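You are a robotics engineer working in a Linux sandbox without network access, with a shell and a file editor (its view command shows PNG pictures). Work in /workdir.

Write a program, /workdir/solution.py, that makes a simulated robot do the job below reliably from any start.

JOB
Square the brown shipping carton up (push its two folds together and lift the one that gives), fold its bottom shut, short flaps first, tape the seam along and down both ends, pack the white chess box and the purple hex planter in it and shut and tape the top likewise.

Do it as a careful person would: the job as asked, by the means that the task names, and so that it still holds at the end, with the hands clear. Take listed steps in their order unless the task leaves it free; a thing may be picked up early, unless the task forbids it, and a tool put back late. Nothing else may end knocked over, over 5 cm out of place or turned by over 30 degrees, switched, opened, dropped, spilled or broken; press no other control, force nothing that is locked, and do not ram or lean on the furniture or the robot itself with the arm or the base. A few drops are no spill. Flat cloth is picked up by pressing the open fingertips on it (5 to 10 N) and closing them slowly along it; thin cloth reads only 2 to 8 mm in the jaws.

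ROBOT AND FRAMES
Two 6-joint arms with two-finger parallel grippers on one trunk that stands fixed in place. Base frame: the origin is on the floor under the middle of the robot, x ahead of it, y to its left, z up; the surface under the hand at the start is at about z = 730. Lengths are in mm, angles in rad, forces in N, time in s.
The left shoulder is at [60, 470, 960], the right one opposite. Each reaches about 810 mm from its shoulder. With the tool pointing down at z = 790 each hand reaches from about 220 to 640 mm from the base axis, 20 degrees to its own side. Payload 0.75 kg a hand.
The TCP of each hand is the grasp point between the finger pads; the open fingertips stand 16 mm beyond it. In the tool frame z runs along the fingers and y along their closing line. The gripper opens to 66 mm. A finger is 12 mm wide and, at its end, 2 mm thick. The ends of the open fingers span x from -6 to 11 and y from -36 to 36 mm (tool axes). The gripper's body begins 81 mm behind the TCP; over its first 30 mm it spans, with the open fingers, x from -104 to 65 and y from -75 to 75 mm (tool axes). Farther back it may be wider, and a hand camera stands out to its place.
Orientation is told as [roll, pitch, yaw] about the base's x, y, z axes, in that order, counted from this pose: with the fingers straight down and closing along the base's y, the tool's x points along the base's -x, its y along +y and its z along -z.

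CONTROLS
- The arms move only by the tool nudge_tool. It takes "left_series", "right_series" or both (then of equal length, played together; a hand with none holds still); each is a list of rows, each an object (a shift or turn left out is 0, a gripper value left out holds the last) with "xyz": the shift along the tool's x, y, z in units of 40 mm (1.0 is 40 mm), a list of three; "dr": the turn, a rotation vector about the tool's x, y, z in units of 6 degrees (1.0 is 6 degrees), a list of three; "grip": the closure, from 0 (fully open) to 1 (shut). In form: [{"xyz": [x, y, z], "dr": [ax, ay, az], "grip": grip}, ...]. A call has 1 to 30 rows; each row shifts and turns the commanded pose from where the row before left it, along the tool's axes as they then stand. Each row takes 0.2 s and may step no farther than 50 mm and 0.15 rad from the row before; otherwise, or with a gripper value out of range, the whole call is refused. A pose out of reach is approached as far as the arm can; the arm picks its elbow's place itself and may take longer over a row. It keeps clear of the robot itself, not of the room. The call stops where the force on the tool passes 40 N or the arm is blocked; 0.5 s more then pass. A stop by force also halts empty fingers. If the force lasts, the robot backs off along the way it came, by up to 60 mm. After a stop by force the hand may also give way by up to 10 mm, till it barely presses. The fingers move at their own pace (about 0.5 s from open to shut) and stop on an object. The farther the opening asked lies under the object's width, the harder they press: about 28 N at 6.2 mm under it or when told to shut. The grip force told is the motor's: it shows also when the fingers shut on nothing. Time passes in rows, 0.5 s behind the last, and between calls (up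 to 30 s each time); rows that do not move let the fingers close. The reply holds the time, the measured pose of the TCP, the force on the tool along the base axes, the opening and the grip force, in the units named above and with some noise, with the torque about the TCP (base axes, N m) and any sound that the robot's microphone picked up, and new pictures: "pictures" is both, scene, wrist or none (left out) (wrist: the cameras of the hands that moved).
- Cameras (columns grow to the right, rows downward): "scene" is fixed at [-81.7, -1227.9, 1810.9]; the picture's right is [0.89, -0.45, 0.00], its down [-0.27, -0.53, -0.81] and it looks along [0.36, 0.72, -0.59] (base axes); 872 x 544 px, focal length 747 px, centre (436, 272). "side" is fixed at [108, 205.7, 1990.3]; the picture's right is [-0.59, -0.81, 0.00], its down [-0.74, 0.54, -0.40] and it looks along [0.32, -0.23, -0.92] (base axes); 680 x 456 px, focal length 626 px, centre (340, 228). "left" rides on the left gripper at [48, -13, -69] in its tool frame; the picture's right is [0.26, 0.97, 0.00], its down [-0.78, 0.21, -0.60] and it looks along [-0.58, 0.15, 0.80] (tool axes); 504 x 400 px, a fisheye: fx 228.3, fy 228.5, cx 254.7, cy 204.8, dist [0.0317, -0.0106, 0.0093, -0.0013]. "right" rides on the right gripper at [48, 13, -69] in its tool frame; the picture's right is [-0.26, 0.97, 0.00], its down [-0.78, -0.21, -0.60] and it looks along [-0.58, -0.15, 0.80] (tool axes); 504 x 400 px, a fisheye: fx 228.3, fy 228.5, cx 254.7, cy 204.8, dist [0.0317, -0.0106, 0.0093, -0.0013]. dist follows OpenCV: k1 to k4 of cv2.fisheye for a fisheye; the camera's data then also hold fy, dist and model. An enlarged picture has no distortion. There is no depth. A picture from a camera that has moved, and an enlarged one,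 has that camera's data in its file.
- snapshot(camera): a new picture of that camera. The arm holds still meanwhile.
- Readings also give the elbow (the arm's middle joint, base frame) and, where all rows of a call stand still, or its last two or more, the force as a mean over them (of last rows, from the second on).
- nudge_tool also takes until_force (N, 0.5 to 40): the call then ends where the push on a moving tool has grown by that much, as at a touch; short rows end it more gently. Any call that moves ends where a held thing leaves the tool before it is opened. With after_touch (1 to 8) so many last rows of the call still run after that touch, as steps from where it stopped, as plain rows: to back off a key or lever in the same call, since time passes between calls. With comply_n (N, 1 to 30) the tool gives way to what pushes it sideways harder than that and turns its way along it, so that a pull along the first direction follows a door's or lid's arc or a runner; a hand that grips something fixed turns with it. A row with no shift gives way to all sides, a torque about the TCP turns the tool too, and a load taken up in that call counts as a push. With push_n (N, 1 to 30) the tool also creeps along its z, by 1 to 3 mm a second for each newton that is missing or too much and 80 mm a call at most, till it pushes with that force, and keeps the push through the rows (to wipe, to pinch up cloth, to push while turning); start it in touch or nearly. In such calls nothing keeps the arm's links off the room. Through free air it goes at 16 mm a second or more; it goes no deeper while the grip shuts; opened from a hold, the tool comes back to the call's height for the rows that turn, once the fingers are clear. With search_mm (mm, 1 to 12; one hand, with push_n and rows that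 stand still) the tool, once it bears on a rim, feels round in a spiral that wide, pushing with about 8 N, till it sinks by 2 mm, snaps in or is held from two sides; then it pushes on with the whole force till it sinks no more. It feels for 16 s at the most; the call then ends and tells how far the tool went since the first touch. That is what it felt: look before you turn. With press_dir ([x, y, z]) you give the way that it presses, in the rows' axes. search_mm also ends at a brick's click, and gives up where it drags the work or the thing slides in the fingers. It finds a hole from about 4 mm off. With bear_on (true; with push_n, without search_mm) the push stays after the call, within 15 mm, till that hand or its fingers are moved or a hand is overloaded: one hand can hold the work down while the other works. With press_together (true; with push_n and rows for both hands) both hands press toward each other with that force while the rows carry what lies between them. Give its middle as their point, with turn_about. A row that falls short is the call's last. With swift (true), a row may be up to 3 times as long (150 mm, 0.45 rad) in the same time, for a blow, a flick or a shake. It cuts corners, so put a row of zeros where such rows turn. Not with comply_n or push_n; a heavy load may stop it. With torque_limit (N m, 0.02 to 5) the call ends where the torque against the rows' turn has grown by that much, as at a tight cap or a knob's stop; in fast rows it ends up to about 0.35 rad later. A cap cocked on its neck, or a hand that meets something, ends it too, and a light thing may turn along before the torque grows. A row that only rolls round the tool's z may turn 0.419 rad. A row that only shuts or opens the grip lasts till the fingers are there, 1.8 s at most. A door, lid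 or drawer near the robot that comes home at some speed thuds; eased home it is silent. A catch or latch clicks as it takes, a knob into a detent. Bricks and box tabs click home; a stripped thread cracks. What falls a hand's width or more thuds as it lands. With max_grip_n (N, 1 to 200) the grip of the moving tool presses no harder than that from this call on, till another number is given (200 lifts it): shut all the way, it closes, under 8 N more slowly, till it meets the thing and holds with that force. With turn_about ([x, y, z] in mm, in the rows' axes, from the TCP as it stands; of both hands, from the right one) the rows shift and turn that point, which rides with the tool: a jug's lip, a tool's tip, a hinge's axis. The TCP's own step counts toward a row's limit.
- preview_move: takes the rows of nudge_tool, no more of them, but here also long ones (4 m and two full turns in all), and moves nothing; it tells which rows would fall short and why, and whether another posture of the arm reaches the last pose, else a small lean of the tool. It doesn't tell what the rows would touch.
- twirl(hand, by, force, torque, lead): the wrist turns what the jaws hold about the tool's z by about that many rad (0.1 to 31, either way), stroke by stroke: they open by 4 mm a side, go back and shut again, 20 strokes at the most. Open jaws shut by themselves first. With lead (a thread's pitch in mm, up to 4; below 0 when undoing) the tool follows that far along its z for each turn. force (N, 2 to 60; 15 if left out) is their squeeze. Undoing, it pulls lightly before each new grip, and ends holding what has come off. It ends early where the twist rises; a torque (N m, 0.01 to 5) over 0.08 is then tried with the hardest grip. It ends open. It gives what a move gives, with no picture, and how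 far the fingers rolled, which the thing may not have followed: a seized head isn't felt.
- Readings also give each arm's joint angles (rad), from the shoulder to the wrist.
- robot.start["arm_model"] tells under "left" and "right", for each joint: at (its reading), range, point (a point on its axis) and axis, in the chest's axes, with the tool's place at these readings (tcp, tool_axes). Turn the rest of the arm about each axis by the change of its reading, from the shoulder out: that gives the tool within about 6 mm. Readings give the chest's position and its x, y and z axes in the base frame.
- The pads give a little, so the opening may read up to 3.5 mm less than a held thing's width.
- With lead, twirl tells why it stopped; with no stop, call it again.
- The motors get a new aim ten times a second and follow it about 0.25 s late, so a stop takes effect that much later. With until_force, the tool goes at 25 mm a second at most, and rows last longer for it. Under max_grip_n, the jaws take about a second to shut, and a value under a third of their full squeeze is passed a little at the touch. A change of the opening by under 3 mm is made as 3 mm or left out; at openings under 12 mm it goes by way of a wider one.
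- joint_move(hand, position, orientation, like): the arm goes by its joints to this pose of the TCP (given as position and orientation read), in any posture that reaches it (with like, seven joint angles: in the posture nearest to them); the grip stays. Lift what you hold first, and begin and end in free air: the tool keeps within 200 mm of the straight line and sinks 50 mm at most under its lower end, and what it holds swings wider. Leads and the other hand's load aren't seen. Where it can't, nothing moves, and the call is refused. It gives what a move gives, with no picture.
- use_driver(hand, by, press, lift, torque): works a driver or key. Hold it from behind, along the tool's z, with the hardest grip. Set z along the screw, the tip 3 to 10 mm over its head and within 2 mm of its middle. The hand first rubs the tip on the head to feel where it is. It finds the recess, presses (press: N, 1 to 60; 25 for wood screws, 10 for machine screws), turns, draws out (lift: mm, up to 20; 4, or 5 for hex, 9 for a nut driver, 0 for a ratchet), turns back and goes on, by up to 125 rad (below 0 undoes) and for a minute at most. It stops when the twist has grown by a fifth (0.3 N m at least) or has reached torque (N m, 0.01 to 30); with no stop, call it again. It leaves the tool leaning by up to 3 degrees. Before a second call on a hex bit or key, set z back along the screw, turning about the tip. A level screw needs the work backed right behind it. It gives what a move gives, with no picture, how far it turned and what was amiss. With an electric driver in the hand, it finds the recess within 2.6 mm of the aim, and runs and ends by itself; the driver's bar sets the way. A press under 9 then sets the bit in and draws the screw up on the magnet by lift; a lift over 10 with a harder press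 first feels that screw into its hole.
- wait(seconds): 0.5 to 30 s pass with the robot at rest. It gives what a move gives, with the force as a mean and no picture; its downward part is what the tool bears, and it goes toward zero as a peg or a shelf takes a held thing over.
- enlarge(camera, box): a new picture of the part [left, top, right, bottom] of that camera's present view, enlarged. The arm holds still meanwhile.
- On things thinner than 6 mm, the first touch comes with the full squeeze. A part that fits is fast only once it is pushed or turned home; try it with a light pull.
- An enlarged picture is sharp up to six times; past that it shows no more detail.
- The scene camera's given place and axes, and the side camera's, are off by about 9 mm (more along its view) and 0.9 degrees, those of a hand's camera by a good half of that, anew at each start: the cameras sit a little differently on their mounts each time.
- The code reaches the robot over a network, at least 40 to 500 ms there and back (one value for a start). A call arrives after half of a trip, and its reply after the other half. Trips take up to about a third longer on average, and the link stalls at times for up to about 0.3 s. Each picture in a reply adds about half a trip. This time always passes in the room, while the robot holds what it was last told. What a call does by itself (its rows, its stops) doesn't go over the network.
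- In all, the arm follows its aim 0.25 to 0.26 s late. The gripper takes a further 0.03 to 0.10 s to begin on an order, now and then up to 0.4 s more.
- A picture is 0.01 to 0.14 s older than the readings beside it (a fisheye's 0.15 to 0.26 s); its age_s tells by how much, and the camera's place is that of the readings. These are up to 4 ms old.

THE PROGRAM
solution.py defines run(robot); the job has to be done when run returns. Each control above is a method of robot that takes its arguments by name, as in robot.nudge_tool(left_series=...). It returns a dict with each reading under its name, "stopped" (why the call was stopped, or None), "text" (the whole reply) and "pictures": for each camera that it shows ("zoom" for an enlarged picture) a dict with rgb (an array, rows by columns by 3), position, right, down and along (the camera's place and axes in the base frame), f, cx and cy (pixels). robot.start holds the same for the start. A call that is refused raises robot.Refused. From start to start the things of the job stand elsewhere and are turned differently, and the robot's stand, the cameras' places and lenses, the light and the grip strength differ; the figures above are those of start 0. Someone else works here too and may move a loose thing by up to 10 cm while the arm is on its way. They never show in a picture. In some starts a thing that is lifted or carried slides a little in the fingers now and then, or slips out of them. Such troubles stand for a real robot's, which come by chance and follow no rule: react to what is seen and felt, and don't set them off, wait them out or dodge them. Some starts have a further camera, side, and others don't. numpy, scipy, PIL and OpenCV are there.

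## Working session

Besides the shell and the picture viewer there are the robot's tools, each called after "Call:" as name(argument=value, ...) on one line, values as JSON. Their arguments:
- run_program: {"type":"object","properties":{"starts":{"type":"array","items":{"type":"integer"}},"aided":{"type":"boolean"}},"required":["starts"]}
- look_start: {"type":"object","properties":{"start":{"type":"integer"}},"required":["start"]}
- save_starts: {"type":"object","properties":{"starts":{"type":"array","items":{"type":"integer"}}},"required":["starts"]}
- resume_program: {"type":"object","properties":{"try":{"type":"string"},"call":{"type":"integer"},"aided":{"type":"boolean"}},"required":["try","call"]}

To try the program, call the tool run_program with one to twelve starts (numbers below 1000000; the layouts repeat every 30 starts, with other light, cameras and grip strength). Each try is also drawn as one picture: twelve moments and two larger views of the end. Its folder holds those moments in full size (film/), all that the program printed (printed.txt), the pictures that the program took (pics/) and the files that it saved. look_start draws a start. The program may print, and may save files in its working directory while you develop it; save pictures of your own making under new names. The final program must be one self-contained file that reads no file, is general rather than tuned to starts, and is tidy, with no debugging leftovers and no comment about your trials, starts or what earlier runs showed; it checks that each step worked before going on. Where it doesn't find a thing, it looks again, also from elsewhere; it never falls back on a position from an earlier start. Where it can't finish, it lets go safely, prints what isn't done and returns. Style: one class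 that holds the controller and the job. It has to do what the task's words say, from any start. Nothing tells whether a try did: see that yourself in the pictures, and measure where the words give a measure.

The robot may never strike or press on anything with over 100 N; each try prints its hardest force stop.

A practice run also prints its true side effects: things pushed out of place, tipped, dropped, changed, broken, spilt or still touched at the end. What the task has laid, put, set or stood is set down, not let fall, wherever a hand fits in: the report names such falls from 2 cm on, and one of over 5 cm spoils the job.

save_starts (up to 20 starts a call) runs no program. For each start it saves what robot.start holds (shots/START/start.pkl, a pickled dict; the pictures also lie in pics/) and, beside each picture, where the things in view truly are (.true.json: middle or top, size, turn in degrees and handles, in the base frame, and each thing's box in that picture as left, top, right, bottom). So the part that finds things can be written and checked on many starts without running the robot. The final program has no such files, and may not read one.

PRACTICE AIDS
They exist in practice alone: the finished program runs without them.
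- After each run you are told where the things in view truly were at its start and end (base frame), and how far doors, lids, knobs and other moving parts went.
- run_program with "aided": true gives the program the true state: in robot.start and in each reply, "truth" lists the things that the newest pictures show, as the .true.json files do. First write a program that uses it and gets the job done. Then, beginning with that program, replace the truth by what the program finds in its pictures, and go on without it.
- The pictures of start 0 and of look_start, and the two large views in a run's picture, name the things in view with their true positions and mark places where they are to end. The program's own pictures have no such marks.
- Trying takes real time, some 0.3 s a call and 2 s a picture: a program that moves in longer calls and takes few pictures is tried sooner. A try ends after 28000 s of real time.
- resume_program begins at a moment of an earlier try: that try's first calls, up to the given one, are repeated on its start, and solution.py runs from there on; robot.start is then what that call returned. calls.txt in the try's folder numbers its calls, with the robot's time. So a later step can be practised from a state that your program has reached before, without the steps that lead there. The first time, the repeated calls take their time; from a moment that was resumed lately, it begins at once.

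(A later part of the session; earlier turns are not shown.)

```bash
cd /workdir; cat dev/hook.py; cat tools/sum; cat tools/s; tools/build tests/drop.py
```

```text
# ---- development only
import sys, os, json, pickle, time, copy, glob, traceback
sys.path.insert(0,'/workdir/dev')
import lib as L
from lib import I, log, A
np.set_printoptions(precision=2, suppress=True, linewidth=200)
def pack(o):
    if isinstance(o,tuple) and hasattr(o,'_fields'): return ('#'+type(o).__name__,[pack(x) for x in o])
    if isinstance(o,dict): return {k:pack(v) for k,v in o.items()}
    if isinstance(o,list): return [pack(x) for x in o]
    return copy.deepcopy(o)
def unpack(o):
    if isinstance(o,tuple) and len(o)==2 and isinstance(o[0],str) and o[0][0]=='#': return globals()[o[0][1:]](*map(unpack,o[1]))
    if isinstance(o,dict): return {k:unpack(v) for k,v in o.items()}
    if isinstance(o,list): return [unpack(x) for x in o]
    return o
class Dev(CartonPacker):
    SKIP=('last','robot','reading','truth','fresh','n','states','t0','tag')
    def __init__(s,robot):
        s.truth={}; s.fresh={}; s.n=0; s.states=[]; s.t0=time.time(); s.absorb(robot.start); s.tag=''
        CartonPacker.__init__(s,robot)
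    def restore(s,run,tag=None):
        M=[m for f in glob.glob(f'/workdir/runs/{run}*/marks.pkl') for m in pickle.load(open(f,'rb')) if tag in (None,m[0])]
        t,clock,q,d=min(M,key=lambda m:abs(m[1]-s.reading['clock'])+20*norm(m[2]-np.r_[s.angles('left'),s.angles('right')]))
        s.__dict__.update(unpack(d)); log('restored',t,round(clock-s.reading['clock'],1))
    def mark(s,tag):
        s.states.append((tag,s.reading['clock'],np.r_[s.angles('left'),s.angles('right')],pack({k:v for k,v in s.__dict__.items() if k not in s.SKIP})))
        pickle.dump(s.states,open('marks.pkl','wb')); log(f"[{s.n} t={s.reading['clock']:.1f}] ==== {tag} (real {time.time()-s.t0:.0f})")
    def absorb(s,r):
        if r.get('truth'):
            s.fresh={L.short(t['name']):t for t in r['truth']}; s.truth.update(s.fresh)
    def call(s,name,**k):
        s.n+=1; r=CartonPacker.call(s,name,**k); s.absorb(r)
        for l in r.get('text','').split('\n'):
            if (l.startswith('heard') and 'rip' not in l) or 'out of reach' in l or 'fell short' in l: log('   ',l[:150],f"t={s.reading['clock']:.1f}")
        if r.get('stopped'): log(f"    STOP t={s.reading['clock']:.1f}",r['stopped'][:110])
        if r.get('pictures'):
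            with open('shots.txt','a') as f: print(json.dumps({'n':s.n,'clock':s.reading['clock'],'cams':list(r['pictures']),'pose':{h:[s.reading[h+k] for k in ('_position','_orientation','_width')] for h in HANDS},'q':{h:s.angles(h) for h in HANDS},'errors':s.errors,'truth':r.get('truth')},default=lambda a:np.asarray(a).tolist()),file=f)
        return r
    def box(s): return L.true_box(s.fresh)[:4]
    def theta(s): return L.true_box(s.fresh)[4]
    folds=L.Ctl.angles
    def st(s,tag='',hands=HANDS):
        out=f"[{s.n} t={s.reading['clock']:.1f}] {tag}"
        for h in hands: out+=f" |{h[0]} p{I(s.pose(h)[0])} lag{I(s.lag(h))} w{s.width(h):.0f}"
        log(out)
    def bs(s,tag,hands=HANDS):
        c,u,v,w=s.box(); s.st(f"{tag} {s.folds()} c{I(c)} u{I(u*100)} v{I(v*100)}",hands)
    FULL={'chess box':'white chess box','planter':'purple hex planter','tape gun':'blue tape gun'}
    off=np.zeros(3); first=0
    def locate(s,name,views,near=None):
        ok=CartonPacker.locate(s,name,views,near); t=s.truth.get(s.FULL[name]); out=f'  locate {name[:5]} {ok}'
        if ok and t:
            P=s.places[name]; p=vec(t['centre'])+(turn(Z,t['yaw'])@vec(35.5,8.5,0) if name=='tape gun' else 0)
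            out+=f" at{I(P.p[:2])} err{I((P.p-p-s.off)[:2])} {wrap(heading(P.R[:,0])-t['yaw']+30*(name=='planter'),60 if name=='planter' else 180):.0f}"
        log(out); return ok
    def fit_carton(s,views,guess,*a,**k):
        f=CartonPacker.fit_carton(s,views,guess,*a,**k); K=f.carton; out=f"  carton {f.share:.2f}/{f.count} at{I(K.p)} az{heading(K.R[:,0]):.0f} w{K.angle:.0f} {I(K.flaps[0])}{I(K.flaps[1])}"
        if s.fresh:
            p,u,v,w=s.box(); out+=f" err{I(K.p-p-s.off)} {wrap(heading(K.R[:,0])-heading(u)):.1f} true {s.folds()}"+(f" tilt{np.degrees(np.arccos(np.abs(vec(u[2],v[2],w[2])).max())):.0f}" if np.abs(vec(u[2],v[2],w[2])).max()<.999 else '')
        s.fits=getattr(s,'fits',0)+1; s.lastfit=out; return f
    def note_carton(s,K):
        CartonPacker.note_carton(s,K)
        if getattr(s,'fits',0): log(s.lastfit+(f' ({s.fits} fits)' if s.fits>1 else '')); s.fits=0
    def probe(s,tag,hand='right'):
        s.call('snapshot',camera='scene'); s.bs(tag)
    def take_stock(s):
        CartonPacker.take_stock(s); s.off=(s.carton.p-L.true_box(s.truth)[0])*LEVEL; log('offset',s.off)
START=int(__import__('re').findall(r'start(\d+)',os.getcwd()+' start0')[0])
def run(robot):
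    s=Dev(robot)
    try: test(s)
    except Exception: log(''.join(l for l in traceback.format_exc().splitlines(1) if '~~' not in l and '^^' not in l)[-330:],getattr(s,'lastfit',''))
    log(f"[{s.n} t={s.reading['clock']:.1f}] end (real {time.time()-s.t0:.0f})")
from scipy.optimize import least_squares
def gun_true(s):
    g=s.truth['blue tape gun']; G0=s.pose('right')[1]@s.gun.R.T; d=A(g['handles'][0])-A(g['centre'])
    def f(w):
        G=spin(w)@G0
        return np.r_[G@A(-93.3,-18.4,0)-d,(np.degrees(np.arccos(G[2,2]))-g['tilt'])*1.5,w*3]
    G=spin(least_squares(f,np.zeros(3)).x)@G0
    return A(g['centre'])+s.off+G@(A(35.5,8.5,-29)+s.ROLLER),G
def roller(s,tag=''):
    r,G=gun_true(s); p,u,v,w=L.true_box(s.truth)[:4]; _,e,n=s.rim(); e=unit(u*LEVEL)*np.sign(u@e); n=np.cross(e,Z); F=np.array([e,n,Z]); top=p+s.off+Z*54.3
    rips=s.rips()
    log(f"{tag} rol{I(F@(r-top))} err{I(F@(s.tip('right')-r))} lag{I(F@s.lag('right'))} tr{I(F@s.trim['right'])}{' F%.1f'%(e@s.felt('right')) if abs(e@(r-top))>112 else ''} g{np.degrees(np.arctan2(-G[:,0]@e,-G[2,0])):.0f} ax{G[2,2]*57:.0f} c{I(F[:2]@(top-s.rim()[0]))} {s.folds()[4:].split(' T')[0] if s.upper_end()==0 else s.folds()[s.folds().find('T'):]} t{np.degrees(np.arcsin(s.gun.R[0,2])):.0f} R{rips}{'' if 'blue tape gun' in s.fresh else '?'}")
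Dev.roller=roller
def see_gun(s,free=True):
    CartonPacker.see_gun(s,free); f=s.last
    if not free and f.share>.55: return f
    r,G=gun_true(s); e=np.degrees(twist((s.pose('right')[1]@s.gun.R.T).T@G))
    log(f"  gun {f.share:.2f}/{f.count} p{I(s.gun.p)} tilt{np.degrees(np.arcsin(s.gun.R[0,2])):.0f} err{I((s.tip('right')-r)@G)} rot{I(e)} lag{I(s.lag('right'))}"); return f
Dev.see_gun=see_gun

def give(s,h='right'): return (1000*(s.joints(h,*s.aim[h])-s.angles(h)-s.sag(h,s.true_angles(h)))).round(0)
def zoom(s,cam,p,size):
    P=s.call('snapshot',camera=cam)['pictures'][cam]; d=np.array([P[k] for k in ('right','down','along')])@(vec(p)-P['position']); u=vec(P['cx'],P['cy'])+P['f']*d[:2]/d[2]; r=P['f']*size/d[2]
    s.call('enlarge',camera=cam,box=[int(a) for a in (u[0]-r,u[1]-r*.75,u[0]+r,u[1]+r*.75)])
Dev.zoom=zoom

def item(s,name,tag=''):
    s.call('snapshot',camera='scene'); t=s.truth[s.FULL[name]]; p,u,v,w=L.true_box(s.truth)[:4]; _,e,n=s.rim(); e=unit(u*LEVEL)*np.sign(u@e); n=np.cross(e,Z); F=np.array([e,n,Z]); o=p*LEVEL+Z*730
    log(f"[{s.n} t={s.reading['clock']:.1f}] {tag} {name[:5]}{I(F@(A(t['centre'])-o))} yaw{wrap(t['yaw']-heading(e),180):.0f} tilt{t.get('tilt',0):.0f}{'' if s.FULL[name] in s.fresh else '?'} tcp{I(F@(s.pose('left')[0]-o-s.off))} lag{I(F@s.lag('left'))} w{s.width('left'):.0f} c{I(F[:2]@(p+s.off-s.carton.p))} {s.folds()}")
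Dev.item=item
#!/usr/bin/env python3
"""one compact paragraph per start of a run"""
import sys,glob,re,os
for d in sorted(glob.glob(f'/workdir/runs/{sys.argv[1]}_start*'),key=lambda d:int(d.split('start')[-1])):
    if len(sys.argv)>2 and d.split('start')[-1] not in sys.argv[2:]: continue
    out=[]; R=None
    L=open(d+'/log.txt').read().split('\n') if os.path.exists(d+'/log.txt') else []
    for i,l in enumerate(L):
        m=re.search(r' R(\d+)\??$',l)
        if m and not l.startswith('touch'): R=(R[0]+1,m[1]) if R else (1,m[1]); continue
        if R and (l.startswith('touch') or '====' in l or ' tape [' in l): out.append(f'R{R[1]}/{R[0]}'); R=None
        if m:=re.search(r'\[(\d+) t=(\d+).*==== (\w+)',l): out.append(f"<{m[3].replace('step','')}@{m[1]}>" if m[3].startswith('step') else f'{m[3][:2]}@{m[1]}')
        elif m:=re.search(r'lifted (-?[\d.]+)',l): out.append('L'+m[1])
        elif m:=re.search(r'\] held .*?([BT]\[[^\]]*\]) (T\[[^\]]*\])',l): out.append('held'+(m[1] if not any('held' in o and 'B' in o for o in out) or '<5' not in ' '.join(out) else m[2]))
        elif m:=re.search(r'\] folded (\d)',l): out.append('f'+m[1])
        elif m:=re.search(r'STOP t=(\d+).*?\): (.{22})',l): out.append(f'STOP{m[1]}({m[2]})')
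        elif 'STOP' in l or 'SLIP' in l or 'reach' in l or 'fell short' in l: out.append(l.strip()[:70])
        elif 'heard' in l and 'snap' not in l: out.append(l.strip()[7:50])
        elif 'snap' in l: out.append('snap')
        elif 'locate' in l and 'False' in l: out.append('no-'+l.split()[1])
        elif ' tape [' in l: out.append('tape%.1f'%min(map(float,re.findall(r'-?\d+\.?\d*',l))))
        elif re.search(r'Error|Refused',l): out.append('!!'+l[:140])
        elif m:=re.search(r't=(\d+).*\] end',l): out.append('end'+m[1])
    print(d.split('start')[-1]+':',' '.join(out))
    p=d+'/printed.txt'
    if os.path.exists(p): print('    ',open(p).read().strip()[-200:].replace('\n',' | '))
#!/bin/bash
# one start's log, without routine lines: s RUN START [from-regex] [n]
cd /workdir; tools/lg ${1}_start$2/ 2>&1 | awk -v m="${3:-.}" '$0~m{on=1} on' | sed 's/ u([-0-9,]*) v([-0-9,]*)//; s/ B\[[-0?]* [-0?]* [-0?]* [-0?]*\]//; s/ T\[[-0-2?]* [-0-2?]* [-0-2?]* [-0-2?]*\]//; s/([-0-2]*,[-0-2]*,[-0-2]*,[-0-2]*)//g; s/ ax-*[0-9]*//' | cut -c1-170 | head -${4:-1000}
2040 solution.py
```

Call:
run_program(starts=[4,11,13,21,7,15], aided=true)

```text
start 4: the program ran to its end; ended at 673 s after 404 calls; force stops 1, the hardest at 40 N; side effects: none; picture: runs/090_start4/film.png
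truly, at the start (base frame, mm): white chess box middle [476.0, 177.0, 749.0], turned -9.0 degrees; brown shipping carton inside top [467.0, -183.0, 803.0], turned 153.0 degrees; purple hex planter middle [361.0, 39.0, 751.0], turned 28.0 degrees; brown shipping carton left top flap middle [440.0, -312.0, 738.0], turned to 0.0 degrees (shut 90.0, open 0.0); brown shipping carton front top flap middle [407.0, -300.0, 732.0], turned to 0.0 degrees (shut 90.0, open 0.0); brown shipping carton left wall middle [478.0, -239.0, 738.0], turned to 2.0 degrees (shut 90.0, open 0.0); brown shipping carton back bottom flap middle [362.0, -82.0, 741.0], turned to 0.0 degrees (shut 90.0, open 0.0); brown shipping carton left bottom flap middle [516.0, -166.0, 738.0], turned to 0.0 degrees (shut 90.0, open 0.0); brown shipping carton back top flap middle [283.0, -235.0, 741.0], turned to 0.0 degrees (shut 90.0, open 0.0); blue tape gun middle [580.0, -558.0, 759.0], turned -1.0 degrees; brown shipping carton front bottom flap middle [487.0, -146.0, 732.0], turned to 0.0 degrees (shut 90.0, open 0.0); brown shipping carton back wall middle [323.0, -159.0, 741.0], turned to 178.0 degrees (shut 90.0, open 0.0); brown shipping carton right top flap middle [254.0, -216.0, 734.0], turned to -0.0 degrees (shut 90.0, open 0.0); carton leaflet middle [816.0, -263.0, 863.0], turned -91.0 degrees
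truly, at the end (base frame, mm): brown shipping carton middle [286.0, -186.0, 851.0], turned -43.0 degrees; white chess box middle [517.0, 196.0, 749.0], turned -91.0 degrees; brown shipping carton inside top [335.0, -133.0, 896.0], turned -43.0 degrees; purple hex planter middle [293.0, 199.0, 751.0], turned 28.0 degrees; blue tape gun middle [608.0, -498.0, 759.0], turned 19.0 degrees; brown shipping carton right wall middle [416.0, -208.0, 851.0], turned to 87.2 degrees (shut 90.0, open 0.0); brown shipping carton right top flap middle [416.0, -208.0, 769.0], turned to -0.0 degrees (shut 90.0, open 0.0); brown shipping carton right bottom flap middle [391.0, -182.0, 897.0], turned to 92.0 degrees (shut 90.0, open 0.0); brown shipping carton front top flap middle [287.0, -185.0, 765.0], turned to 1.5 degrees (shut 90.0, open 0.0); brown shipping carton front bottom flap middle [301.0, -170.0, 930.0], turned to 37.9 degrees (shut 90.0, open 0.0); brown shipping carton back bottom flap middle [372.0, -103.0, 928.0], turned to 42.8 degrees (shut 90.0, open 0.0); brown shipping carton back wall middle [389.0, -85.0, 851.0], turned to 92.8 degrees (shut 90.0, open 0.0); brown shipping carton back top flap middle [389.0, -85.0, 765.0], turned to 0.1 degrees (shut 90.0, open 0.0); carton leaflet middle [833.0, -258.0, 863.0], turned -87.0 degrees
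truly, parts that move: brown shipping carton left top flap turns from 90 (shut) to 0 (open) degrees: 0 at the start, 0 to 0.1 on the way, 0.1 at the end; brown shipping carton front top flap turns from 90 (shut) to 0 (open) degrees: 0 at the start, -4.3 to 4.5 on the way, 1.5 at the end; brown shipping carton left wall turns from 90 (shut) to 0 (open) degrees: 2 at the start, 2 to 135 on the way, 87.2 at the end; brown shipping carton back bottom flap turns from 90 (shut) to 0 (open) degrees: 0 at the start, -2.3 to 90.4 on the way, 42.8 at the end; brown shipping carton left bottom flap turns from 90 (shut) to 0 (open) degrees: 0 at the start, 0 to 172 on the way, 90.8 at the end; brown shipping carton back top flap turns from 90 (shut) to 0 (open) degrees: 0 at the start, -2.7 to 4.7 on the way, 0.1 at the end; brown shipping carton front bottom flap turns from 90 (shut) to 0 (open) degrees: 0 at the start, -1.3 to 82.2 on the way, 37.9 at the end; brown shipping carton back wall turns from 90 (shut) to 0 (open) degrees: 178 at the start, 45 to 178 on the way, 92.8 at the end

start 11: the program ran to its end; ended at 634 s after 365 calls; force stops 0; side effects: order gun is still touched; picture: runs/090_start11/film.png
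truly, at the start (base frame, mm): brown shipping carton middle [410.0, -267.0, 732.0], turned -69.0 degrees; white chess box middle [517.0, -56.0, 749.0], turned -80.0 degrees; brown shipping carton inside top [369.0, -283.0, 803.0], turned -69.0 degrees; purple hex planter middle [445.0, 80.0, 751.0], turned 142.0 degrees; brown shipping carton back bottom flap middle [379.0, -428.0, 741.0], turned to 0.0 degrees (shut 90.0, open 0.0); brown shipping carton back wall middle [460.0, -398.0, 741.0], turned to 178.0 degrees (shut 90.0, open 0.0); brown shipping carton front bottom flap middle [329.0, -298.0, 732.0], turned to 0.0 degrees (shut 90.0, open 0.0); brown shipping carton left bottom flap middle [321.0, -263.0, 738.0], turned to 0.0 degrees (shut 90.0, open 0.0); brown shipping carton left wall middle [398.0, -234.0, 738.0], turned to 2.0 degrees (shut 90.0, open 0.0); brown shipping carton back top flap middle [540.0, -368.0, 741.0], turned to 0.0 degrees (shut 90.0, open 0.0); brown shipping carton front top flap middle [491.0, -237.0, 732.0], turned to 0.0 degrees (shut 90.0, open 0.0); brown shipping carton left top flap middle [475.0, -205.0, 738.0], turned to 0.0 degrees (shut 90.0, open 0.0); blue tape gun middle [571.0, -665.0, 759.0], turned -22.0 degrees
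truly, at the end (base frame, mm): brown shipping carton middle [287.0, -191.0, 851.0], turned -44.0 degrees; white chess box middle [515.0, 194.0, 749.0], turned -90.0 degrees; brown shipping carton inside top [337.0, -140.0, 896.0], turned -44.0 degrees; purple hex planter middle [303.0, 190.0, 751.0], turned 144.0 degrees; blue tape gun middle [674.0, -673.0, 813.0], turned -25.0 degrees; carton leaflet middle [822.0, -299.0, 863.0], turned -86.0 degrees; brown shipping carton right wall middle [416.0, -216.0, 851.0], turned to 87.3 degrees (shut 90.0, open 0.0); brown shipping carton right top flap middle [416.0, -216.0, 769.0], turned to 0.2 degrees (shut 90.0, open 0.0)
truly, parts that move: brown shipping carton back bottom flap turns from 90 (shut) to 0 (open) degrees: 0 at the start, -1 to 87.9 on the way, 42.9 at the end; brown shipping carton back wall turns from 90 (shut) to 0 (open) degrees: 178 at the start, 45 to 178 on the way, 92.7 at the end; brown shipping carton front bottom flap turns from 90 (shut) to 0 (open) degrees: 0 at the start, -0.2 to 86.8 on the way, 40.4 at the end; brown shipping carton left bottom flap turns from 90 (shut) to 0 (open) degrees: 0 at the start, 0 to 172 on the way, 95.2 at the end; brown shipping carton left wall turns from 90 (shut) to 0 (open) degrees: 2 at the start, 2 to 135 on the way, 87.3 at the end; brown shipping carton back top flap turns from 90 (shut) to 0 (open) degrees: 0 at the start, -2.2 to 7.9 on the way, 0.4 at the end; brown shipping carton front top flap turns from 90 (shut) to 0 (open) degrees: 0 at the start, -4.6 to 8.3 on the way, 1.9 at the end; brown shipping carton left top flap turns from 90 (shut) to 0 (open) degrees: 0 at the start, -0.1 to 0 on the way, -0.1 at the end

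start 13: the program ran to its end; ended at 786 s after 378 calls; force stops 0; side effects: none; picture: runs/090_start13/film.png
truly, at the start (base frame, mm): white chess box middle [526.0, 90.0, 749.0], turned -89.0 degrees; brown shipping carton inside top [421.0, -133.0, 803.0], turned -98.0 degrees; purple hex planter middle [325.0, 138.0, 751.0], turned -140.0 degrees; brown shipping carton back wall middle [445.0, -278.0, 741.0], turned to 178.0 degrees (shut 90.0, open 0.0); brown shipping carton back top flap middle [531.0, -290.0, 741.0], turned to 0.0 degrees (shut 90.0, open 0.0); brown shipping carton back bottom flap middle [360.0, -265.0, 741.0], turned to 0.0 degrees (shut 90.0, open 0.0); brown shipping carton front top flap middle [551.0, -152.0, 732.0], turned to 0.0 degrees (shut 90.0, open 0.0); brown shipping carton front bottom flap middle [380.0, -127.0, 732.0], turned to 0.0 degrees (shut 90.0, open 0.0); brown shipping carton left wall middle [470.0, -105.0, 738.0], turned to 2.0 degrees (shut 90.0, open 0.0); brown shipping carton left top flap middle [552.0, -116.0, 738.0], turned to 0.0 degrees (shut 90.0, open 0.0); brown shipping carton left bottom flap middle [389.0, -93.0, 738.0], turned to 0.0 degrees (shut 90.0, open 0.0); blue tape gun middle [573.0, -593.0, 759.0], turned -3.0 degrees; carton leaflet middle [814.0, -264.0, 863.0], turned -92.0 degrees
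truly, at the end (base frame, mm): brown shipping carton middle [287.0, -184.0, 851.0], turned -42.0 degrees; white chess box middle [506.0, 203.0, 749.0], turned -89.0 degrees; brown shipping carton inside top [335.0, -131.0, 896.0], turned -42.0 degrees; purple hex planter middle [284.0, 203.0, 751.0], turned -143.0 degrees; blue tape gun middle [495.0, -479.0, 779.0], turned 27.0 degrees; brown shipping carton front bottom flap middle [303.0, -166.0, 929.0], turned to 41.3 degrees (shut 90.0, open 0.0); brown shipping carton right bottom flap middle [391.0, -179.0, 897.0], turned to 92.7 degrees (shut 90.0, open 0.0); brown shipping carton right wall middle [417.0, -204.0, 851.0], turned to 87.3 degrees (shut 90.0, open 0.0); brown shipping carton back bottom flap middle [372.0, -99.0, 929.0], turned to 41.5 degrees (shut 90.0, open 0.0); brown shipping carton right top flap middle [417.0, -204.0, 769.0], turned to -0.0 degrees (shut 90.0, open 0.0); brown shipping carton front top flap middle [288.0, -183.0, 765.0], turned to 1.6 degrees (shut 90.0, open 0.0); brown shipping carton left bottom flap middle [283.0, -86.0, 897.0], turned to 92.1 degrees (shut 90.0, open 0.0); brown shipping carton back wall middle [388.0, -81.0, 851.0], turned to 92.7 degrees (shut 90.0, open 0.0)
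truly, parts that move: brown shipping carton back wall turns from 90 (shut) to 0 (open) degrees: 178 at the start, 45 to 178 on the way, 92.7 at the end; brown shipping carton back top flap turns from 90 (shut) to 0 (open) degrees: 0 at the start, -2.4 to 5.2 on the way, 0.1 at the end; brown shipping carton back bottom flap turns from 90 (shut) to 0 (open) degrees: 0 at the start, -2.3 to 82 on the way, 41.5 at the end; brown shipping carton front top flap turns from 90 (shut) to 0 (open) degrees: 0 at the start, -4.9 to 4.3 on the way, 1.6 at the end; brown shipping carton front bottom flap turns from 90 (shut) to 0 (open) degrees: 0 at the start, 0 to 84.7 on the way, 41.3 at the end; brown shipping carton left wall turns from 90 (shut) to 0 (open) degrees: 2 at the start, 2 to 135 on the way, 87.3 at the end; brown shipping carton left top flap turns from 90 (shut) to 0 (open) degrees: 0 at the start, 0 to 0 on the way, 0 at the end; brown shipping carton left bottom flap turns from 90 (shut) to 0 (open) degrees: 0 at the start, 0 to 169.1 on the way, 92.1 at the end

start 21: the program ran to its end; ended at 686 s after 390 calls; force stops 0; side effects: none; picture: runs/090_start21/film.png
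truly, at the start (base frame, mm): brown shipping carton middle [532.0, -199.0, 732.0], turned -101.0 degrees; white chess box middle [386.0, 187.0, 749.0], turned 149.0 degrees; brown shipping carton inside top [488.0, -190.0, 803.0], turned -101.0 degrees; purple hex planter middle [482.0, -18.0, 751.0], turned -35.0 degrees; brown shipping carton back bottom flap middle [420.0, -319.0, 741.0], turned to 0.0 degrees (shut 90.0, open 0.0); brown shipping carton back wall middle [504.0, -336.0, 741.0], turned to 178.0 degrees (shut 90.0, open 0.0); brown shipping carton front bottom flap middle [447.0, -182.0, 732.0], turned to 0.0 degrees (shut 90.0, open 0.0); brown shipping carton back top flap middle [589.0, -354.0, 741.0], turned to 0.0 degrees (shut 90.0, open 0.0); brown shipping carton left bottom flap middle [458.0, -149.0, 738.0], turned to 0.0 degrees (shut 90.0, open 0.0); brown shipping carton left wall middle [539.0, -165.0, 738.0], turned to 2.0 degrees (shut 90.0, open 0.0); brown shipping carton front top flap middle [617.0, -216.0, 732.0], turned to 0.0 degrees (shut 90.0, open 0.0); brown shipping carton left top flap middle [620.0, -181.0, 738.0], turned to 0.0 degrees (shut 90.0, open 0.0); blue tape gun middle [597.0, -594.0, 759.0], turned -23.0 degrees; carton leaflet middle [824.0, -250.0, 863.0], turned -90.0 degrees
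truly, at the end (base frame, mm): brown shipping carton middle [286.0, -192.0, 851.0], turned -43.0 degrees; white chess box middle [297.0, 196.0, 749.0], turned 90.0 degrees; brown shipping carton inside top [336.0, -139.0, 896.0], turned -43.0 degrees; purple hex planter middle [510.0, 199.0, 751.0], turned -34.0 degrees; brown shipping carton front bottom flap middle [302.0, -175.0, 929.0], turned to 40.1 degrees (shut 90.0, open 0.0); brown shipping carton right bottom flap middle [391.0, -189.0, 899.0], turned to 89.1 degrees (shut 90.0, open 0.0); blue tape gun middle [497.0, -416.0, 779.0], turned -14.0 degrees; brown shipping carton right wall middle [416.0, -215.0, 851.0], turned to 87.2 degrees (shut 90.0, open 0.0); brown shipping carton back bottom flap middle [373.0, -109.0, 928.0], turned to 42.7 degrees (shut 90.0, open 0.0); brown shipping carton right top flap middle [416.0, -215.0, 769.0], turned to -0.0 degrees (shut 90.0, open 0.0); brown shipping carton front top flap middle [287.0, -191.0, 765.0], turned to 1.8 degrees (shut 90.0, open 0.0); brown shipping carton left bottom flap middle [285.0, -94.0, 897.0], turned to 91.8 degrees (shut 90.0, open 0.0); brown shipping carton back wall middle [390.0, -92.0, 851.0], turned to 92.8 degrees (shut 90.0, open 0.0)
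truly, parts that move: brown shipping carton back bottom flap turns from 90 (shut) to 0 (open) degrees: 0 at the start, -2.2 to 90 on the way, 42.7 at the end; brown shipping carton back wall turns from 90 (shut) to 0 (open) degrees: 178 at the start, 45 to 178 on the way, 92.8 at the end; brown shipping carton front bottom flap turns from 90 (shut) to 0 (open) degrees: 0 at the start, 0 to 84.1 on the way, 40.1 at the end; brown shipping carton back top flap turns from 90 (shut) to 0 (open) degrees: 0 at the start, -2.9 to 6.5 on the way, 0.2 at the end; brown shipping carton left bottom flap turns from 90 (shut) to 0 (open) degrees: 0 at the start, 0 to 172 on the way, 91.8 at the end; brown shipping carton left wall turns from 90 (shut) to 0 (open) degrees: 2 at the start, 2 to 135 on the way, 87.2 at the end; brown shipping carton front top flap turns from 90 (shut) to 0 (open) degrees: 0 at the start, -5.8 to 4.5 on the way, 1.8 at the end; brown shipping carton left top flap turns from 90 (shut) to 0 (open) degrees: 0 at the start, 0 to 0 on the way, 0 at the end

start 7: the program ran to its end; ended at 545 s after 256 calls; force stops 0; side effects: none; picture: runs/090_start7/film.png
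truly, at the start (base frame, mm): brown shipping carton middle [487.0, -220.0, 732.0], turned -91.0 degrees; white chess box middle [558.0, 61.0, 749.0], turned 53.0 degrees; brown shipping carton inside top [443.0, -219.0, 803.0], turned -91.0 degrees; purple hex planter middle [562.0, 281.0, 751.0], turned 47.0 degrees; brown shipping carton back bottom flap middle [399.0, -358.0, 741.0], turned to 0.0 degrees (shut 90.0, open 0.0); brown shipping carton back wall middle [485.0, -360.0, 741.0], turned to 178.0 degrees (shut 90.0, open 0.0); brown shipping carton right bottom flap middle [402.0, -393.0, 734.0], turned to -0.0 degrees (shut 90.0, open 0.0); brown shipping carton right wall middle [484.0, -395.0, 734.0], turned to 2.0 degrees (shut 90.0, open 0.0); brown shipping carton front bottom flap middle [401.0, -218.0, 732.0], turned to 0.0 degrees (shut 90.0, open 0.0); brown shipping carton left bottom flap middle [406.0, -183.0, 738.0], turned to 0.0 degrees (shut 90.0, open 0.0); brown shipping carton left wall middle [488.0, -185.0, 738.0], turned to 2.0 degrees (shut 90.0, open 0.0); brown shipping carton back top flap middle [571.0, -361.0, 741.0], turned to 0.0 degrees (shut 90.0, open 0.0); brown shipping carton right top flap middle [567.0, -396.0, 734.0], turned to -0.0 degrees (shut 90.0, open 0.0); brown shipping carton front top flap middle [574.0, -221.0, 732.0], turned to 0.0 degrees (shut 90.0, open 0.0); brown shipping carton left top flap middle [570.0, -186.0, 738.0], turned to 0.0 degrees (shut 90.0, open 0.0)
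truly, at the end (base frame, mm): brown shipping carton middle [294.0, -177.0, 851.0], turned -43.0 degrees; white chess box middle [284.0, 194.0, 749.0], turned 90.0 degrees; brown shipping carton inside top [343.0, -125.0, 896.0], turned -43.0 degrees; purple hex planter middle [507.0, 193.0, 751.0], turned 46.0 degrees; blue tape gun middle [769.0, -518.0, 759.0], turned -4.0 degrees; carton leaflet middle [863.0, -197.0, 863.0], turned -90.0 degrees
truly, parts that move: brown shipping carton back bottom flap turns from 90 (shut) to 0 (open) degrees: 0 at the start, -2.6 to 81.6 on the way, 39.1 at the end; brown shipping carton back wall turns from 90 (shut) to 0 (open) degrees: 178 at the start, 45 to 178 on the way, 92.7 at the end; brown shipping carton right bottom flap turns from 90 (shut) to 0 (open) degrees: -0 at the start, -0 to 172 on the way, 94 at the end; brown shipping carton right wall turns from 90 (shut) to 0 (open) degrees: 2 at the start, 2 to 135 on the way, 87.3 at the end; brown shipping carton front bottom flap turns from 90 (shut) to 0 (open) degrees: 0 at the start, 0 to 90.4 on the way, 45.9 at the end; brown shipping carton left bottom flap turns from 90 (shut) to 0 (open) degrees: 0 at the start, 0 to 172 on the way, 94.7 at the end; brown shipping carton left wall turns from 90 (shut) to 0 (open) degrees: 2 at the start, 2 to 135 on the way, 87.3 at the end; brown shipping carton back top flap turns from 90 (shut) to 0 (open) degrees: 0 at the start, -2.6 to 8.1 on the way, -0.6 at the end

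start 15: the program ran to its end; ended at 323 s after 190 calls; force stops 2, the hardest at 40 N; side effects: none; picture: runs/090_start15/film.png
truly, at the start (base frame, mm): white chess box middle [287.0, 148.0, 749.0], turned 63.0 degrees; brown shipping carton inside top [403.0, -73.0, 803.0], turned -94.0 degrees; purple hex planter middle [470.0, 86.0, 751.0], turned 25.0 degrees; brown shipping carton back bottom flap middle [353.0, -210.0, 741.0], turned to 0.0 degrees (shut 90.0, open 0.0); brown shipping carton back wall middle [439.0, -216.0, 741.0], turned to 178.0 degrees (shut 90.0, open 0.0); brown shipping carton front bottom flap middle [362.0, -70.0, 732.0], turned to 0.0 degrees (shut 90.0, open 0.0); brown shipping carton back top flap middle [525.0, -221.0, 741.0], turned to 0.0 degrees (shut 90.0, open 0.0); brown shipping carton left bottom flap middle [368.0, -36.0, 738.0], turned to 0.0 degrees (shut 90.0, open 0.0); brown shipping carton left wall middle [450.0, -41.0, 738.0], turned to 2.0 degrees (shut 90.0, open 0.0); brown shipping carton front top flap middle [534.0, -82.0, 732.0], turned to 0.0 degrees (shut 90.0, open 0.0); brown shipping carton left top flap middle [532.0, -46.0, 738.0], turned to 0.0 degrees (shut 90.0, open 0.0)
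truly, at the end (base frame, mm): white chess box middle [297.0, 197.0, 749.0], turned 88.0 degrees; brown shipping carton inside top [379.0, -90.0, 803.0], turned 34.0 degrees; purple hex planter middle [526.0, 193.0, 751.0], turned 26.0 degrees; brown shipping carton right top flap middle [452.0, 113.0, 738.0], turned to 0.3 degrees (shut 90.0, open 0.0); brown shipping carton back top flap middle [421.0, 96.0, 748.0], turned to -0.8 degrees (shut 90.0, open 0.0); brown shipping carton right wall middle [499.0, 45.0, 738.0], turned to 5.0 degrees (shut 90.0, open 0.0); brown shipping carton back wall middle [469.0, 25.0, 748.0], turned to 175.0 degrees (shut 90.0, open 0.0); brown shipping carton left top flap middle [278.0, -5.0, 742.0], turned to 0.0 degrees (shut 90.0, open 0.0); brown shipping carton left bottom flap middle [356.0, -124.0, 775.0], turned to -69.0 degrees (shut 90.0, open 0.0); brown shipping carton right bottom flap middle [545.0, -23.0, 739.0], turned to 1.3 degrees (shut 90.0, open 0.0); brown shipping carton back bottom flap middle [516.0, -44.0, 762.0], turned to -22.6 degrees (shut 90.0, open 0.0); brown shipping carton front top flap middle [305.0, 18.0, 732.0], turned to 0.1 degrees (shut 90.0, open 0.0); brown shipping carton left wall middle [325.0, -73.0, 742.0], turned to 5.0 degrees (shut 90.0, open 0.0); brown shipping carton front bottom flap middle [401.0, -122.0, 747.0], turned to 25.6 degrees (shut 90.0, open 0.0)
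truly, parts that move: brown shipping carton back bottom flap turns from 90 (shut) to 0 (open) degrees: 0 at the start, -25.6 to 0.2 on the way, -22.6 at the end; brown shipping carton back wall turns from 90 (shut) to 0 (open) degrees: 178 at the start, 158.6 to 178 on the way, 175 at the end; brown shipping carton front bottom flap turns from 90 (shut) to 0 (open) degrees: 0 at the start, 0 to 26.2 on the way, 25.6 at the end; brown shipping carton back top flap turns from 90 (shut) to 0 (open) degrees: 0 at the start, -0.8 to 0.2 on the way, -0.8 at the end; brown shipping carton left bottom flap turns from 90 (shut) to 0 (open) degrees: 0 at the start, -125.8 to 0 on the way, -69 at the end; brown shipping carton left wall turns from 90 (shut) to 0 (open) degrees: 2 at the start, 2 to 21.4 on the way, 5 at the end; brown shipping carton front top flap turns from 90 (shut) to 0 (open) degrees: 0 at the start, 0 to 0.4 on the way, 0.1 at the end; brown shipping carton left top flap turns from 90 (shut) to 0 (open) degrees: 0 at the start, -0.1 to 0.1 on the way, 0 at the end
```

```bash
cd /workdir; tools/sum 090; for s in 4 11 13; do echo "--- $s"; sed -n '/==== folded/,$p' runs/090_start$s/log.txt | sed 's/ u([-0-9,]*) v([-0-9,]*)//' | cut -c1-190; done
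```

```text
4: STOP208(the force on the tool ) L-8.2 L-0.6 L-0.6 L15.2 f0 f1 f2 f3 fo@259 ba@308 thud t=527.8 SLIP tape gun [ 499.28 -439.41 1012.54] 529.0 dr@327 no-tape dr@400 STOP669(the held thing left th) SLIP tape gun [ 463.38 -509.25  860.76] 672.8 !!InterruptedError: the tape gun has slipped out of the right hand end672
     
7: L11.3 f0 f1 f2 f3 fo@218 ba@253 !!RuntimeError: the right hand has no posture for the next move end543
     
11: L25.9 L-0.7 L12.6 f0 f1 f2 f3 fo@230 ba@265 thud t=480.8 SLIP tape gun [ 497.61 -449.08 1011.96] 482.0 dr@288 dr@361 STOP631(the held thing left th) SLIP tape gun [ 545.35 -625.02  891.12] 634.3 !!InterruptedError: the tape gun has slipped out of the right hand end634
     
13: L14.3 f0 f1 f2 f3 fo@204 ba@238 thud t=513.2 SLIP tape gun [ 495.26 -439.66 1006.95] 514.6 dr@257 no-tape SLIP tape gun [ 518.47 -450.16  955.41] 679.0 dr@333 no-tape no-tape no-tape no-tape !!RuntimeError: the tape gun isn't to be seen end785
     
15: L-1.5 L-1.3 L0.9 L20.1 STOP276(the force on the tool ) STOP287(the force on the tool ) !!RuntimeError: the carton isn't as expected end322
     
21: L12.2 f0 f1 f2 f3 fo@197 ba@245 thud t=451.9 SLIP tape gun [ 504.1  -447.95 1014.9 ] 453.2 dr@265 no-tape no-tape SLIP tape gun [ 520.43 -450.62  962.58] 593.9 dr@345 no-tape no-tape no-tape no-tape !!RuntimeError: the tape gun isn't to be seen end686
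     
--- 4
[259 t=413.9] ==== folded (real 355)
[267 t=428.8] pinched w87 B[91 92 40 45] T[0 -0 1 -0] c(348,-115,851) |l p(327,470,1047) lag(3,0,2) w66 |r p(374,-96,941) lag(-4,-1,4) w2
[269 t=430.9] dragged w87 B[91 92 40 44] T[0 -0 1 -0] c(375,-159,852) |l p(326,470,1048) lag(4,0,2) w66 |r p(398,-136,942) lag(-6,2,6) w2
  carton 0.88/425 at(367,-175,852) az-37 w86 (98,87,39,44)(0,0,0,0) err(1,-2,1) 0.0 true w87 B[91 92 38 44] T[0 -0 2 0]
   flap 2 [(4, 75), (36, 304), (37, 312), (65, 210), (93, 214)]
  carton 0.80/376 at(367,-175,852) az-37 w86 (98,87,93,44)(0,0,0,0) err(1,-1,0) 0.0 true w87 B[91 92 38 44] T[0 -0 2 0] (5 fits)
   flap 3 [(2, 85), (24, 63), (44, 321), (62, 252), (87, 292)]
  carton 0.92/389 at(367,-175,852) az-37 w86 (98,87,37,87)(0,0,0,0) err(1,-1,1) 0.1 true w87 B[91 92 38 44] T[0 -0 2 0] (5 fits)
[282 t=452.1] pinched w87 B[91 92 40 43] T[0 -0 1 0] c(369,-171,852) |l p(326,471,1047) lag(4,-1,3) w66 |r p(390,-152,945) lag(0,-1,0) w2
[284 t=454.4] dragged w87 B[91 92 40 43] T[0 -0 1 0] c(373,-155,852) |l p(326,471,1047) lag(4,-1,3) w66 |r p(394,-135,946) lag(1,0,2) w2
  carton 0.92/434 at(363,-168,852) az-35 w86 (98,87,37,44)(0,0,0,0) err(1,0,1) -0.1 true w87 B[91 92 38 44] T[0 -0 2 0]
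   flap 2 [(3, 86), (36, 332), (37, 338), (65, 234), (87, 261)]
  carton 0.86/395 at(363,-168,852) az-35 w86 (98,87,87,44)(0,0,0,0) err(1,0,1) -0.1 true w87 B[91 92 38 44] T[0 -0 2 0] (5 fits)
   flap 3 [(0, 120), (25, 86), (43, 346), (63, 247), (88, 335)]
  carton 0.95/410 at(363,-168,852) az-35 w86 (98,87,37,88)(0,0,0,0) err(1,-1,1) 0.3 true w87 B[91 92 38 44] T[0 -0 2 0] (5 fits)
[297 t=475.3] pinched w87 B[91 92 40 42] T[0 -0 1 0] c(365,-164,852) |l p(326,472,1048) lag(4,-2,2) w66 |r p(386,-143,946) lag(-1,-1,-1) w2
[299 t=477.6] dragged w87 B[91 92 40 42] T[0 -0 1 0] c(343,-130,852) |l p(326,472,1048) lag(4,-2,2) w66 |r p(367,-113,948) lag(1,0,0) w2
  carton 0.88/394 at(336,-138,852) az-42 w88 (98,87,37,43)(0,0,0,0) err(0,-2,0) 0.7 true w87 B[91 92 38 43] T[0 -0 2 0]
   flap 2 [(2, -4), (37, 257), (37, 260), (66, 161), (86, 197)]
  carton 0.81/356 at(336,-138,852) az-42 w88 (98,87,86,43)(0,0,0,0) err(1,-2,0) 0.6 true w87 B[91 92 38 43] T[0 -0 2 0] (5 fits)
   flap 3 [(5, 37), (26, 21), (42, 246), (65, 132), (91, 201)]
  carton 0.86/340 at(336,-138,852) az-42 w88 (98,87,37,91)(0,0,0,0) err(0,-2,0) 0.9 true w87 B[91 92 38 43] T[0 -0 2 0] (5 fits)
[308 t=489.2] ==== back (real 419)
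[308 t=489] ## first gun(580,-558,759) yaw-1 tilt0
  locate tape  True at(617,-549) err(2,2) 0
  locate tape  True at(616,-549) err(2,3) 0
  gun 0.79/71 p(-82,-26,24) tilt53 err(5,7,0) rot(0,0,-2) lag(4,2,12)
    heard: thud t=527.8
SLIP tape gun [ 499.28 -439.41 1012.54] 529.0
[327 t=529] ## dropped w0 gun(579,-418,779) yaw-179 tilt90
[327 t=529.0] ==== drop (real 456)
  locate tape  False
  locate tape  True at(541,-391) err(-1,37) 0
  locate tape  True at(541,-391) err(-1,37) 1
[342 t=552] ## hanging w54 gun(579,-420,923) yaw-179 tilt89
[345 t=558] ## laid w54 gun(493,-590,782) yaw168 tilt44
  locate tape  True at(454,-547) err(0,0) 1
  locate tape  True at(455,-547) err(1,0) 1
  locate tape  True at(454,-549) err(0,-2) 1
  gun 0.80/68 p(-81,-26,22) tilt51 err(2,6,-4) rot(-3,0,-2) lag(0,-3,1)
  locate tape  True at(613,-550) err(1,3) 1
[373 t=606] ## restored w66 gun(578,-559,759) yaw-1 tilt0
  carton 0.82/335 at(338,-137,851) az-42 w88 (98,87,37,42)(0,0,0,0) err(2,-1,0) 0.3 true w87 B[91 92 38 43] T[0 -0 2 0]
  locate tape  True at(613,-550) err(1,2) 0
  locate tape  True at(612,-551) err(0,2) 0
  gun 0.78/71 p(-80,-26,25) tilt53 err(4,6,-5) rot(-2,-1,-2) lag(4,-2,11)
[400 t=665] ## dropped w22 gun(602,-420,823) yaw8 tilt91
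[400 t=664.6] ==== drop (real 569)
    STOP t=669.7 stopped in row 11 (right hand): the held thing left the tool; the commanded pose is now the measured one
SLIP tape gun [ 463.38 -509.25  860.76] 672.8
True, step=step):
  File "solution.py", line 327, in move
    self.recover(routes)
  File "solution.py", line 342, in recover
    self.check_hands()
  File "solution.py", line 1020, in check_hands
    raise Slipped(f"the {name} has slipped out of the {hand} hand")
InterruptedError: the tape gun has slipped out of the right hand
   carton 0.82/335 at(338,-137,851) az-42 w88 (98,87,37,42)(0,0,0,0) err(2,-1,0) 0.3 true w87 B[91 92 38 43] T[0 -0 2 0]
[404 t=672.8] end (real 576)
--- 11
[230 t=385.2] ==== folded (real 316)
[236 t=397.5] pinched w87 B[95 92 43 41] T[-0 0 1 -1] c(359,-116,852) |l p(332,471,1055) lag(-2,-1,-5) w66 |r p(379,-91,946) lag(-3,-2,-1) w2
[238 t=399.7] dragged w87 B[95 92 43 42] T[-0 0 1 -1] c(375,-159,852) |l p(332,471,1055) lag(-2,-1,-5) w66 |r p(394,-132,947) lag(1,0,1) w2
  carton 0.92/379 at(369,-161,852) az-35 w87 (96,93,44,42)(0,0,0,0) err(-1,0,0) 0.7 true w87 B[95 92 42 42] T[-0 0 2 -1]
   flap 2 [(8, 72), (39, 277), (40, 271), (81, 242), (82, 242)]
  carton 0.86/371 at(369,-161,852) az-35 w87 (96,93,82,42)(0,0,0,0) err(-1,0,0) 0.8 true w87 B[95 92 42 42] T[-0 0 2 -1] (5 fits)
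   flap 3 [(1, 94), (20, 97), (42, 283), (66, 168), (90, 245)]
  carton 0.90/345 at(369,-160,852) az-35 w87 (96,93,39,90)(0,0,0,0) err(-1,0,0) 0.7 true w87 B[95 92 42 42] T[-0 0 2 -1] (5 fits)
[254 t=421.6] pinched w87 B[95 92 43 44] T[-0 0 2 -1] c(373,-164,851) |l p(332,471,1056) lag(-2,-1,-6) w66 |r p(389,-137,945) lag(2,1,0) w2
[256 t=423.8] dragged w87 B[95 92 43 42] T[-0 0 1 -1] c(344,-138,852) |l p(332,471,1057) lag(-2,-1,-7) w66 |r p(363,-114,946) lag(6,2,2) w2
  carton 0.94/403 at(335,-140,852) az-43 w87 (96,93,39,42)(0,0,0,0) err(0,0,0) 0.6 true w87 B[95 92 40 43] T[-0 0 2 0]
   flap 2 [(5, 22), (38, 312), (38, 313), (65, 193), (88, 241)]
  carton 0.83/380 at(336,-139,852) az-43 w87 (96,93,88,42)(0,0,0,0) err(0,0,0) 0.6 true w87 B[95 92 40 43] T[-0 0 2 0] (5 fits)
   flap 3 [(13, 69), (25, 46), (42, 317), (65, 171), (89, 280)]
  carton 0.95/355 at(336,-139,852) az-43 w87 (96,93,38,89)(0,0,0,0) err(0,0,0) 0.5 true w87 B[95 92 40 43] T[-0 0 2 0] (5 fits)
[265 t=436.7] ==== back (real 353)
[265 t=437] ## first gun(571,-665,759) yaw-22 tilt0
  locate tape  True at(608,-665) err(4,3) 1
  locate tape  True at(608,-665) err(4,3) 1
  gun 0.71/83 p(-85,-28,24) tilt52 err(2,4,3) rot(0,0,0) lag(8,-4,12)
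    heard: thud t=480.8
SLIP tape gun [ 497.61 -449.08 1011.96] 482.0
[288 t=482] ## dropped w0 gun(554,-412,759) yaw158 tilt0
[288 t=482.0] ==== drop (real 390)
  locate tape  True at(514,-404) err(0,-1) 1
  locate tape  True at(514,-403) err(0,0) 1
[300 t=503] ## hanging w22 gun(560,-413,865) yaw158 tilt38
[303 t=509] ## laid w22 gun(497,-567,759) yaw158 tilt0
  locate tape  True at(459,-559) err(1,0) 0
  locate tape  True at(458,-558) err(0,0) 1
  locate tape  True at(459,-559) err(1,-1) 0
  gun 0.79/77 p(-81,-28,19) tilt49 err(-2,2,1) rot(1,0,-1) lag(1,-1,3)
  locate tape  True at(610,-657) err(5,2) 1
[331 t=559] ## restored w66 gun(572,-662,759) yaw-14 tilt0
  carton 0.88/363 at(335,-140,852) az-43 w88 (96,93,38,42)(0,0,0,0) err(0,-1,0) 0.5 true w87 B[95 92 40 43] T[-0 0 2 0]
  locate tape  True at(610,-656) err(4,3) 1
  locate tape  True at(609,-657) err(4,3) 1
  gun 0.71/84 p(-86,-28,26) tilt54 err(3,5,7) rot(2,1,0) lag(9,-4,11)
[361 t=625] ## dropped w25 gun(598,-436,825) yaw1 tilt93
[361 t=625.0] ==== drop (real 508)
    STOP t=631.0 stopped in row 18 (right hand): the held thing left the tool; the commanded pose is now the measured one
SLIP tape gun [ 545.35 -625.02  891.12] 634.3
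True, step=step):
  File "solution.py", line 327, in move
    self.recover(routes)
  File "solution.py", line 342, in recover
    self.check_hands()
  File "solution.py", line 1020, in check_hands
    raise Slipped(f"the {name} has slipped out of the {hand} hand")
InterruptedError: the tape gun has slipped out of the right hand
   carton 0.88/363 at(335,-140,852) az-43 w88 (96,93,38,42)(0,0,0,0) err(0,-1,0) 0.5 true w87 B[95 92 40 43] T[-0 0 2 0]
[365 t=634.3] end (real 516)
--- 13
[204 t=405.9] ==== folded (real 295)
[212 t=421.9] pinched w87 B[92 93 43 39] T[0 -0 1 -1] c(361,-117,852) |l p(328,471,1049) lag(2,-1,1) w66 |r p(389,-102,949) lag(-6,2,-4) w3
[214 t=424.8] dragged w87 B[92 93 43 39] T[0 -0 1 -1] c(373,-149,853) |l p(328,471,1049) lag(2,-1,1) w66 |r p(398,-132,950) lag(-3,1,-1) w3
  carton 0.95/391 at(371,-159,852) az-35 w87 (94,89,42,41)(0,0,0,0) err(0,0,1) -0.5 true w87 B[92 93 41 41] T[0 -0 1 -1]
   flap 2 [(7, 41), (39, 316), (40, 315), (76, 239), (78, 240)]
  carton 0.90/360 at(371,-158,852) az-35 w87 (94,89,78,41)(0,0,0,0) err(0,0,0) -0.7 true w87 B[92 93 41 41] T[0 -0 1 -1] (5 fits)
   flap 3 [(12, 127), (22, 114), (42, 305), (62, 170), (93, 277)]
  carton 0.94/372 at(371,-158,853) az-35 w87 (94,89,39,93)(0,0,0,0) err(0,1,1) -0.6 true w87 B[92 93 41 41] T[0 -0 1 -1] (5 fits)
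[227 t=451.3] pinched w87 B[92 93 43 41] T[0 -0 1 -1] c(372,-152,851) |l p(327,472,1049) lag(3,-2,1) w66 |r p(395,-132,946) lag(-1,-1,-1) w3
[229 t=454.0] dragged w87 B[92 93 43 41] T[0 -0 1 -1] c(343,-129,852) |l p(327,472,1049) lag(3,-2,1) w66 |r p(368,-111,946) lag(1,0,3) w3
  carton 0.82/380 at(337,-138,852) az-43 w89 (94,89,39,42)(0,0,0,0) err(1,0,1) -0.7 true w87 B[92 93 41 42] T[0 -0 2 0]
   flap 2 [(7, -59), (38, 183), (40, 204), (65, 105), (82, 162)]
  carton 0.78/348 at(337,-138,852) az-42 w89 (94,89,82,42)(0,0,0,0) err(1,0,1) -0.5 true w87 B[92 93 41 42] T[0 -0 2 0] (5 fits)
   flap 3 [(6, -14), (30, -35), (41, 183), (67, 121), (89, 197)]
  carton 0.86/338 at(337,-138,852) az-43 w89 (94,89,40,89)(0,0,0,0) err(1,1,0) -0.8 true w87 B[92 93 41 42] T[0 -0 2 0] (5 fits)
[238 t=468.7] ==== back (real 339)
[238 t=469] ## first gun(573,-593,759) yaw-3 tilt0
  locate tape  True at(604,-592) err(-3,0) -1
  locate tape  True at(604,-592) err(-3,0) -0
  gun 0.71/70 p(-80,-27,25) tilt53 err(-2,-2,-5) rot(-2,0,1) lag(3,-1,12)
    heard: thud t=513.2
SLIP tape gun [ 495.26 -439.66 1006.95] 514.6
[257 t=515] ## dropped w0 gun(580,-437,783) yaw167 tilt90
[257 t=514.6] ==== drop (real 376)
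  locate tape  False
  locate tape  True at(545,-409) err(3,35) -1
  locate tape  True at(546,-407) err(4,36) -1
[273 t=547] ## hanging w54 gun(584,-440,931) yaw167 tilt89
[276 t=554] ## laid w54 gun(496,-578,785) yaw160 tilt44
  locate tape  True at(477,-538) err(-4,1) -1
  locate tape  True at(478,-538) err(-4,0) -1
  locate tape  True at(478,-538) err(-3,1) -1
  gun 0.75/69 p(-87,-27,23) tilt52 err(3,2,4) rot(4,0,0) lag(-3,-1,-2)
  locate tape  True at(611,-592) err(-4,0) -1
[306 t=614] ## restored w66 gun(580,-593,759) yaw-3 tilt0
  carton 0.93/349 at(337,-137,852) az-43 w88 (94,89,40,89)(0,0,0,0) err(1,1,1) -0.8 true w87 B[92 93 41 42] T[0 -0 2 0]
  locate tape  True at(612,-591) err(-3,1) -1
  locate tape  True at(611,-593) err(-3,0) -1
  gun 0.71/69 p(-79,-27,25) tilt53 err(-2,-1,-3) rot(1,-1,0) lag(4,-2,13)
SLIP tape gun [ 518.47 -450.16  955.41] 679.0
[333 t=679] ## dropped w0 gun(589,-401,817) yaw-1 tilt90
[333 t=679.0] ==== drop (real 507)
  locate tape  False
  locate tape  False
  locate tape  False
  locate tape  False
85, in run
    try: test(s)
  File "solution.py", line 2039, in test
    c.restore_gun(); c.probe('restored')
  File "solution.py", line 1471, in restore_gun
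    self.find("tape gun", "right")
  File "solution.py", line 816, in find
    raise Unfinished(f"the {name} isn't to be seen")
RuntimeError: the tape gun isn't to be seen
   carton 0.93/349 at(337,-137,852) az-43 w88 (94,89,40,89)(0,0,0,0) err(1,1,1) -0.8 true w87 B[92 93 41 42] T[0 -0 2 0]
[378 t=785.5] end (real 578)
```

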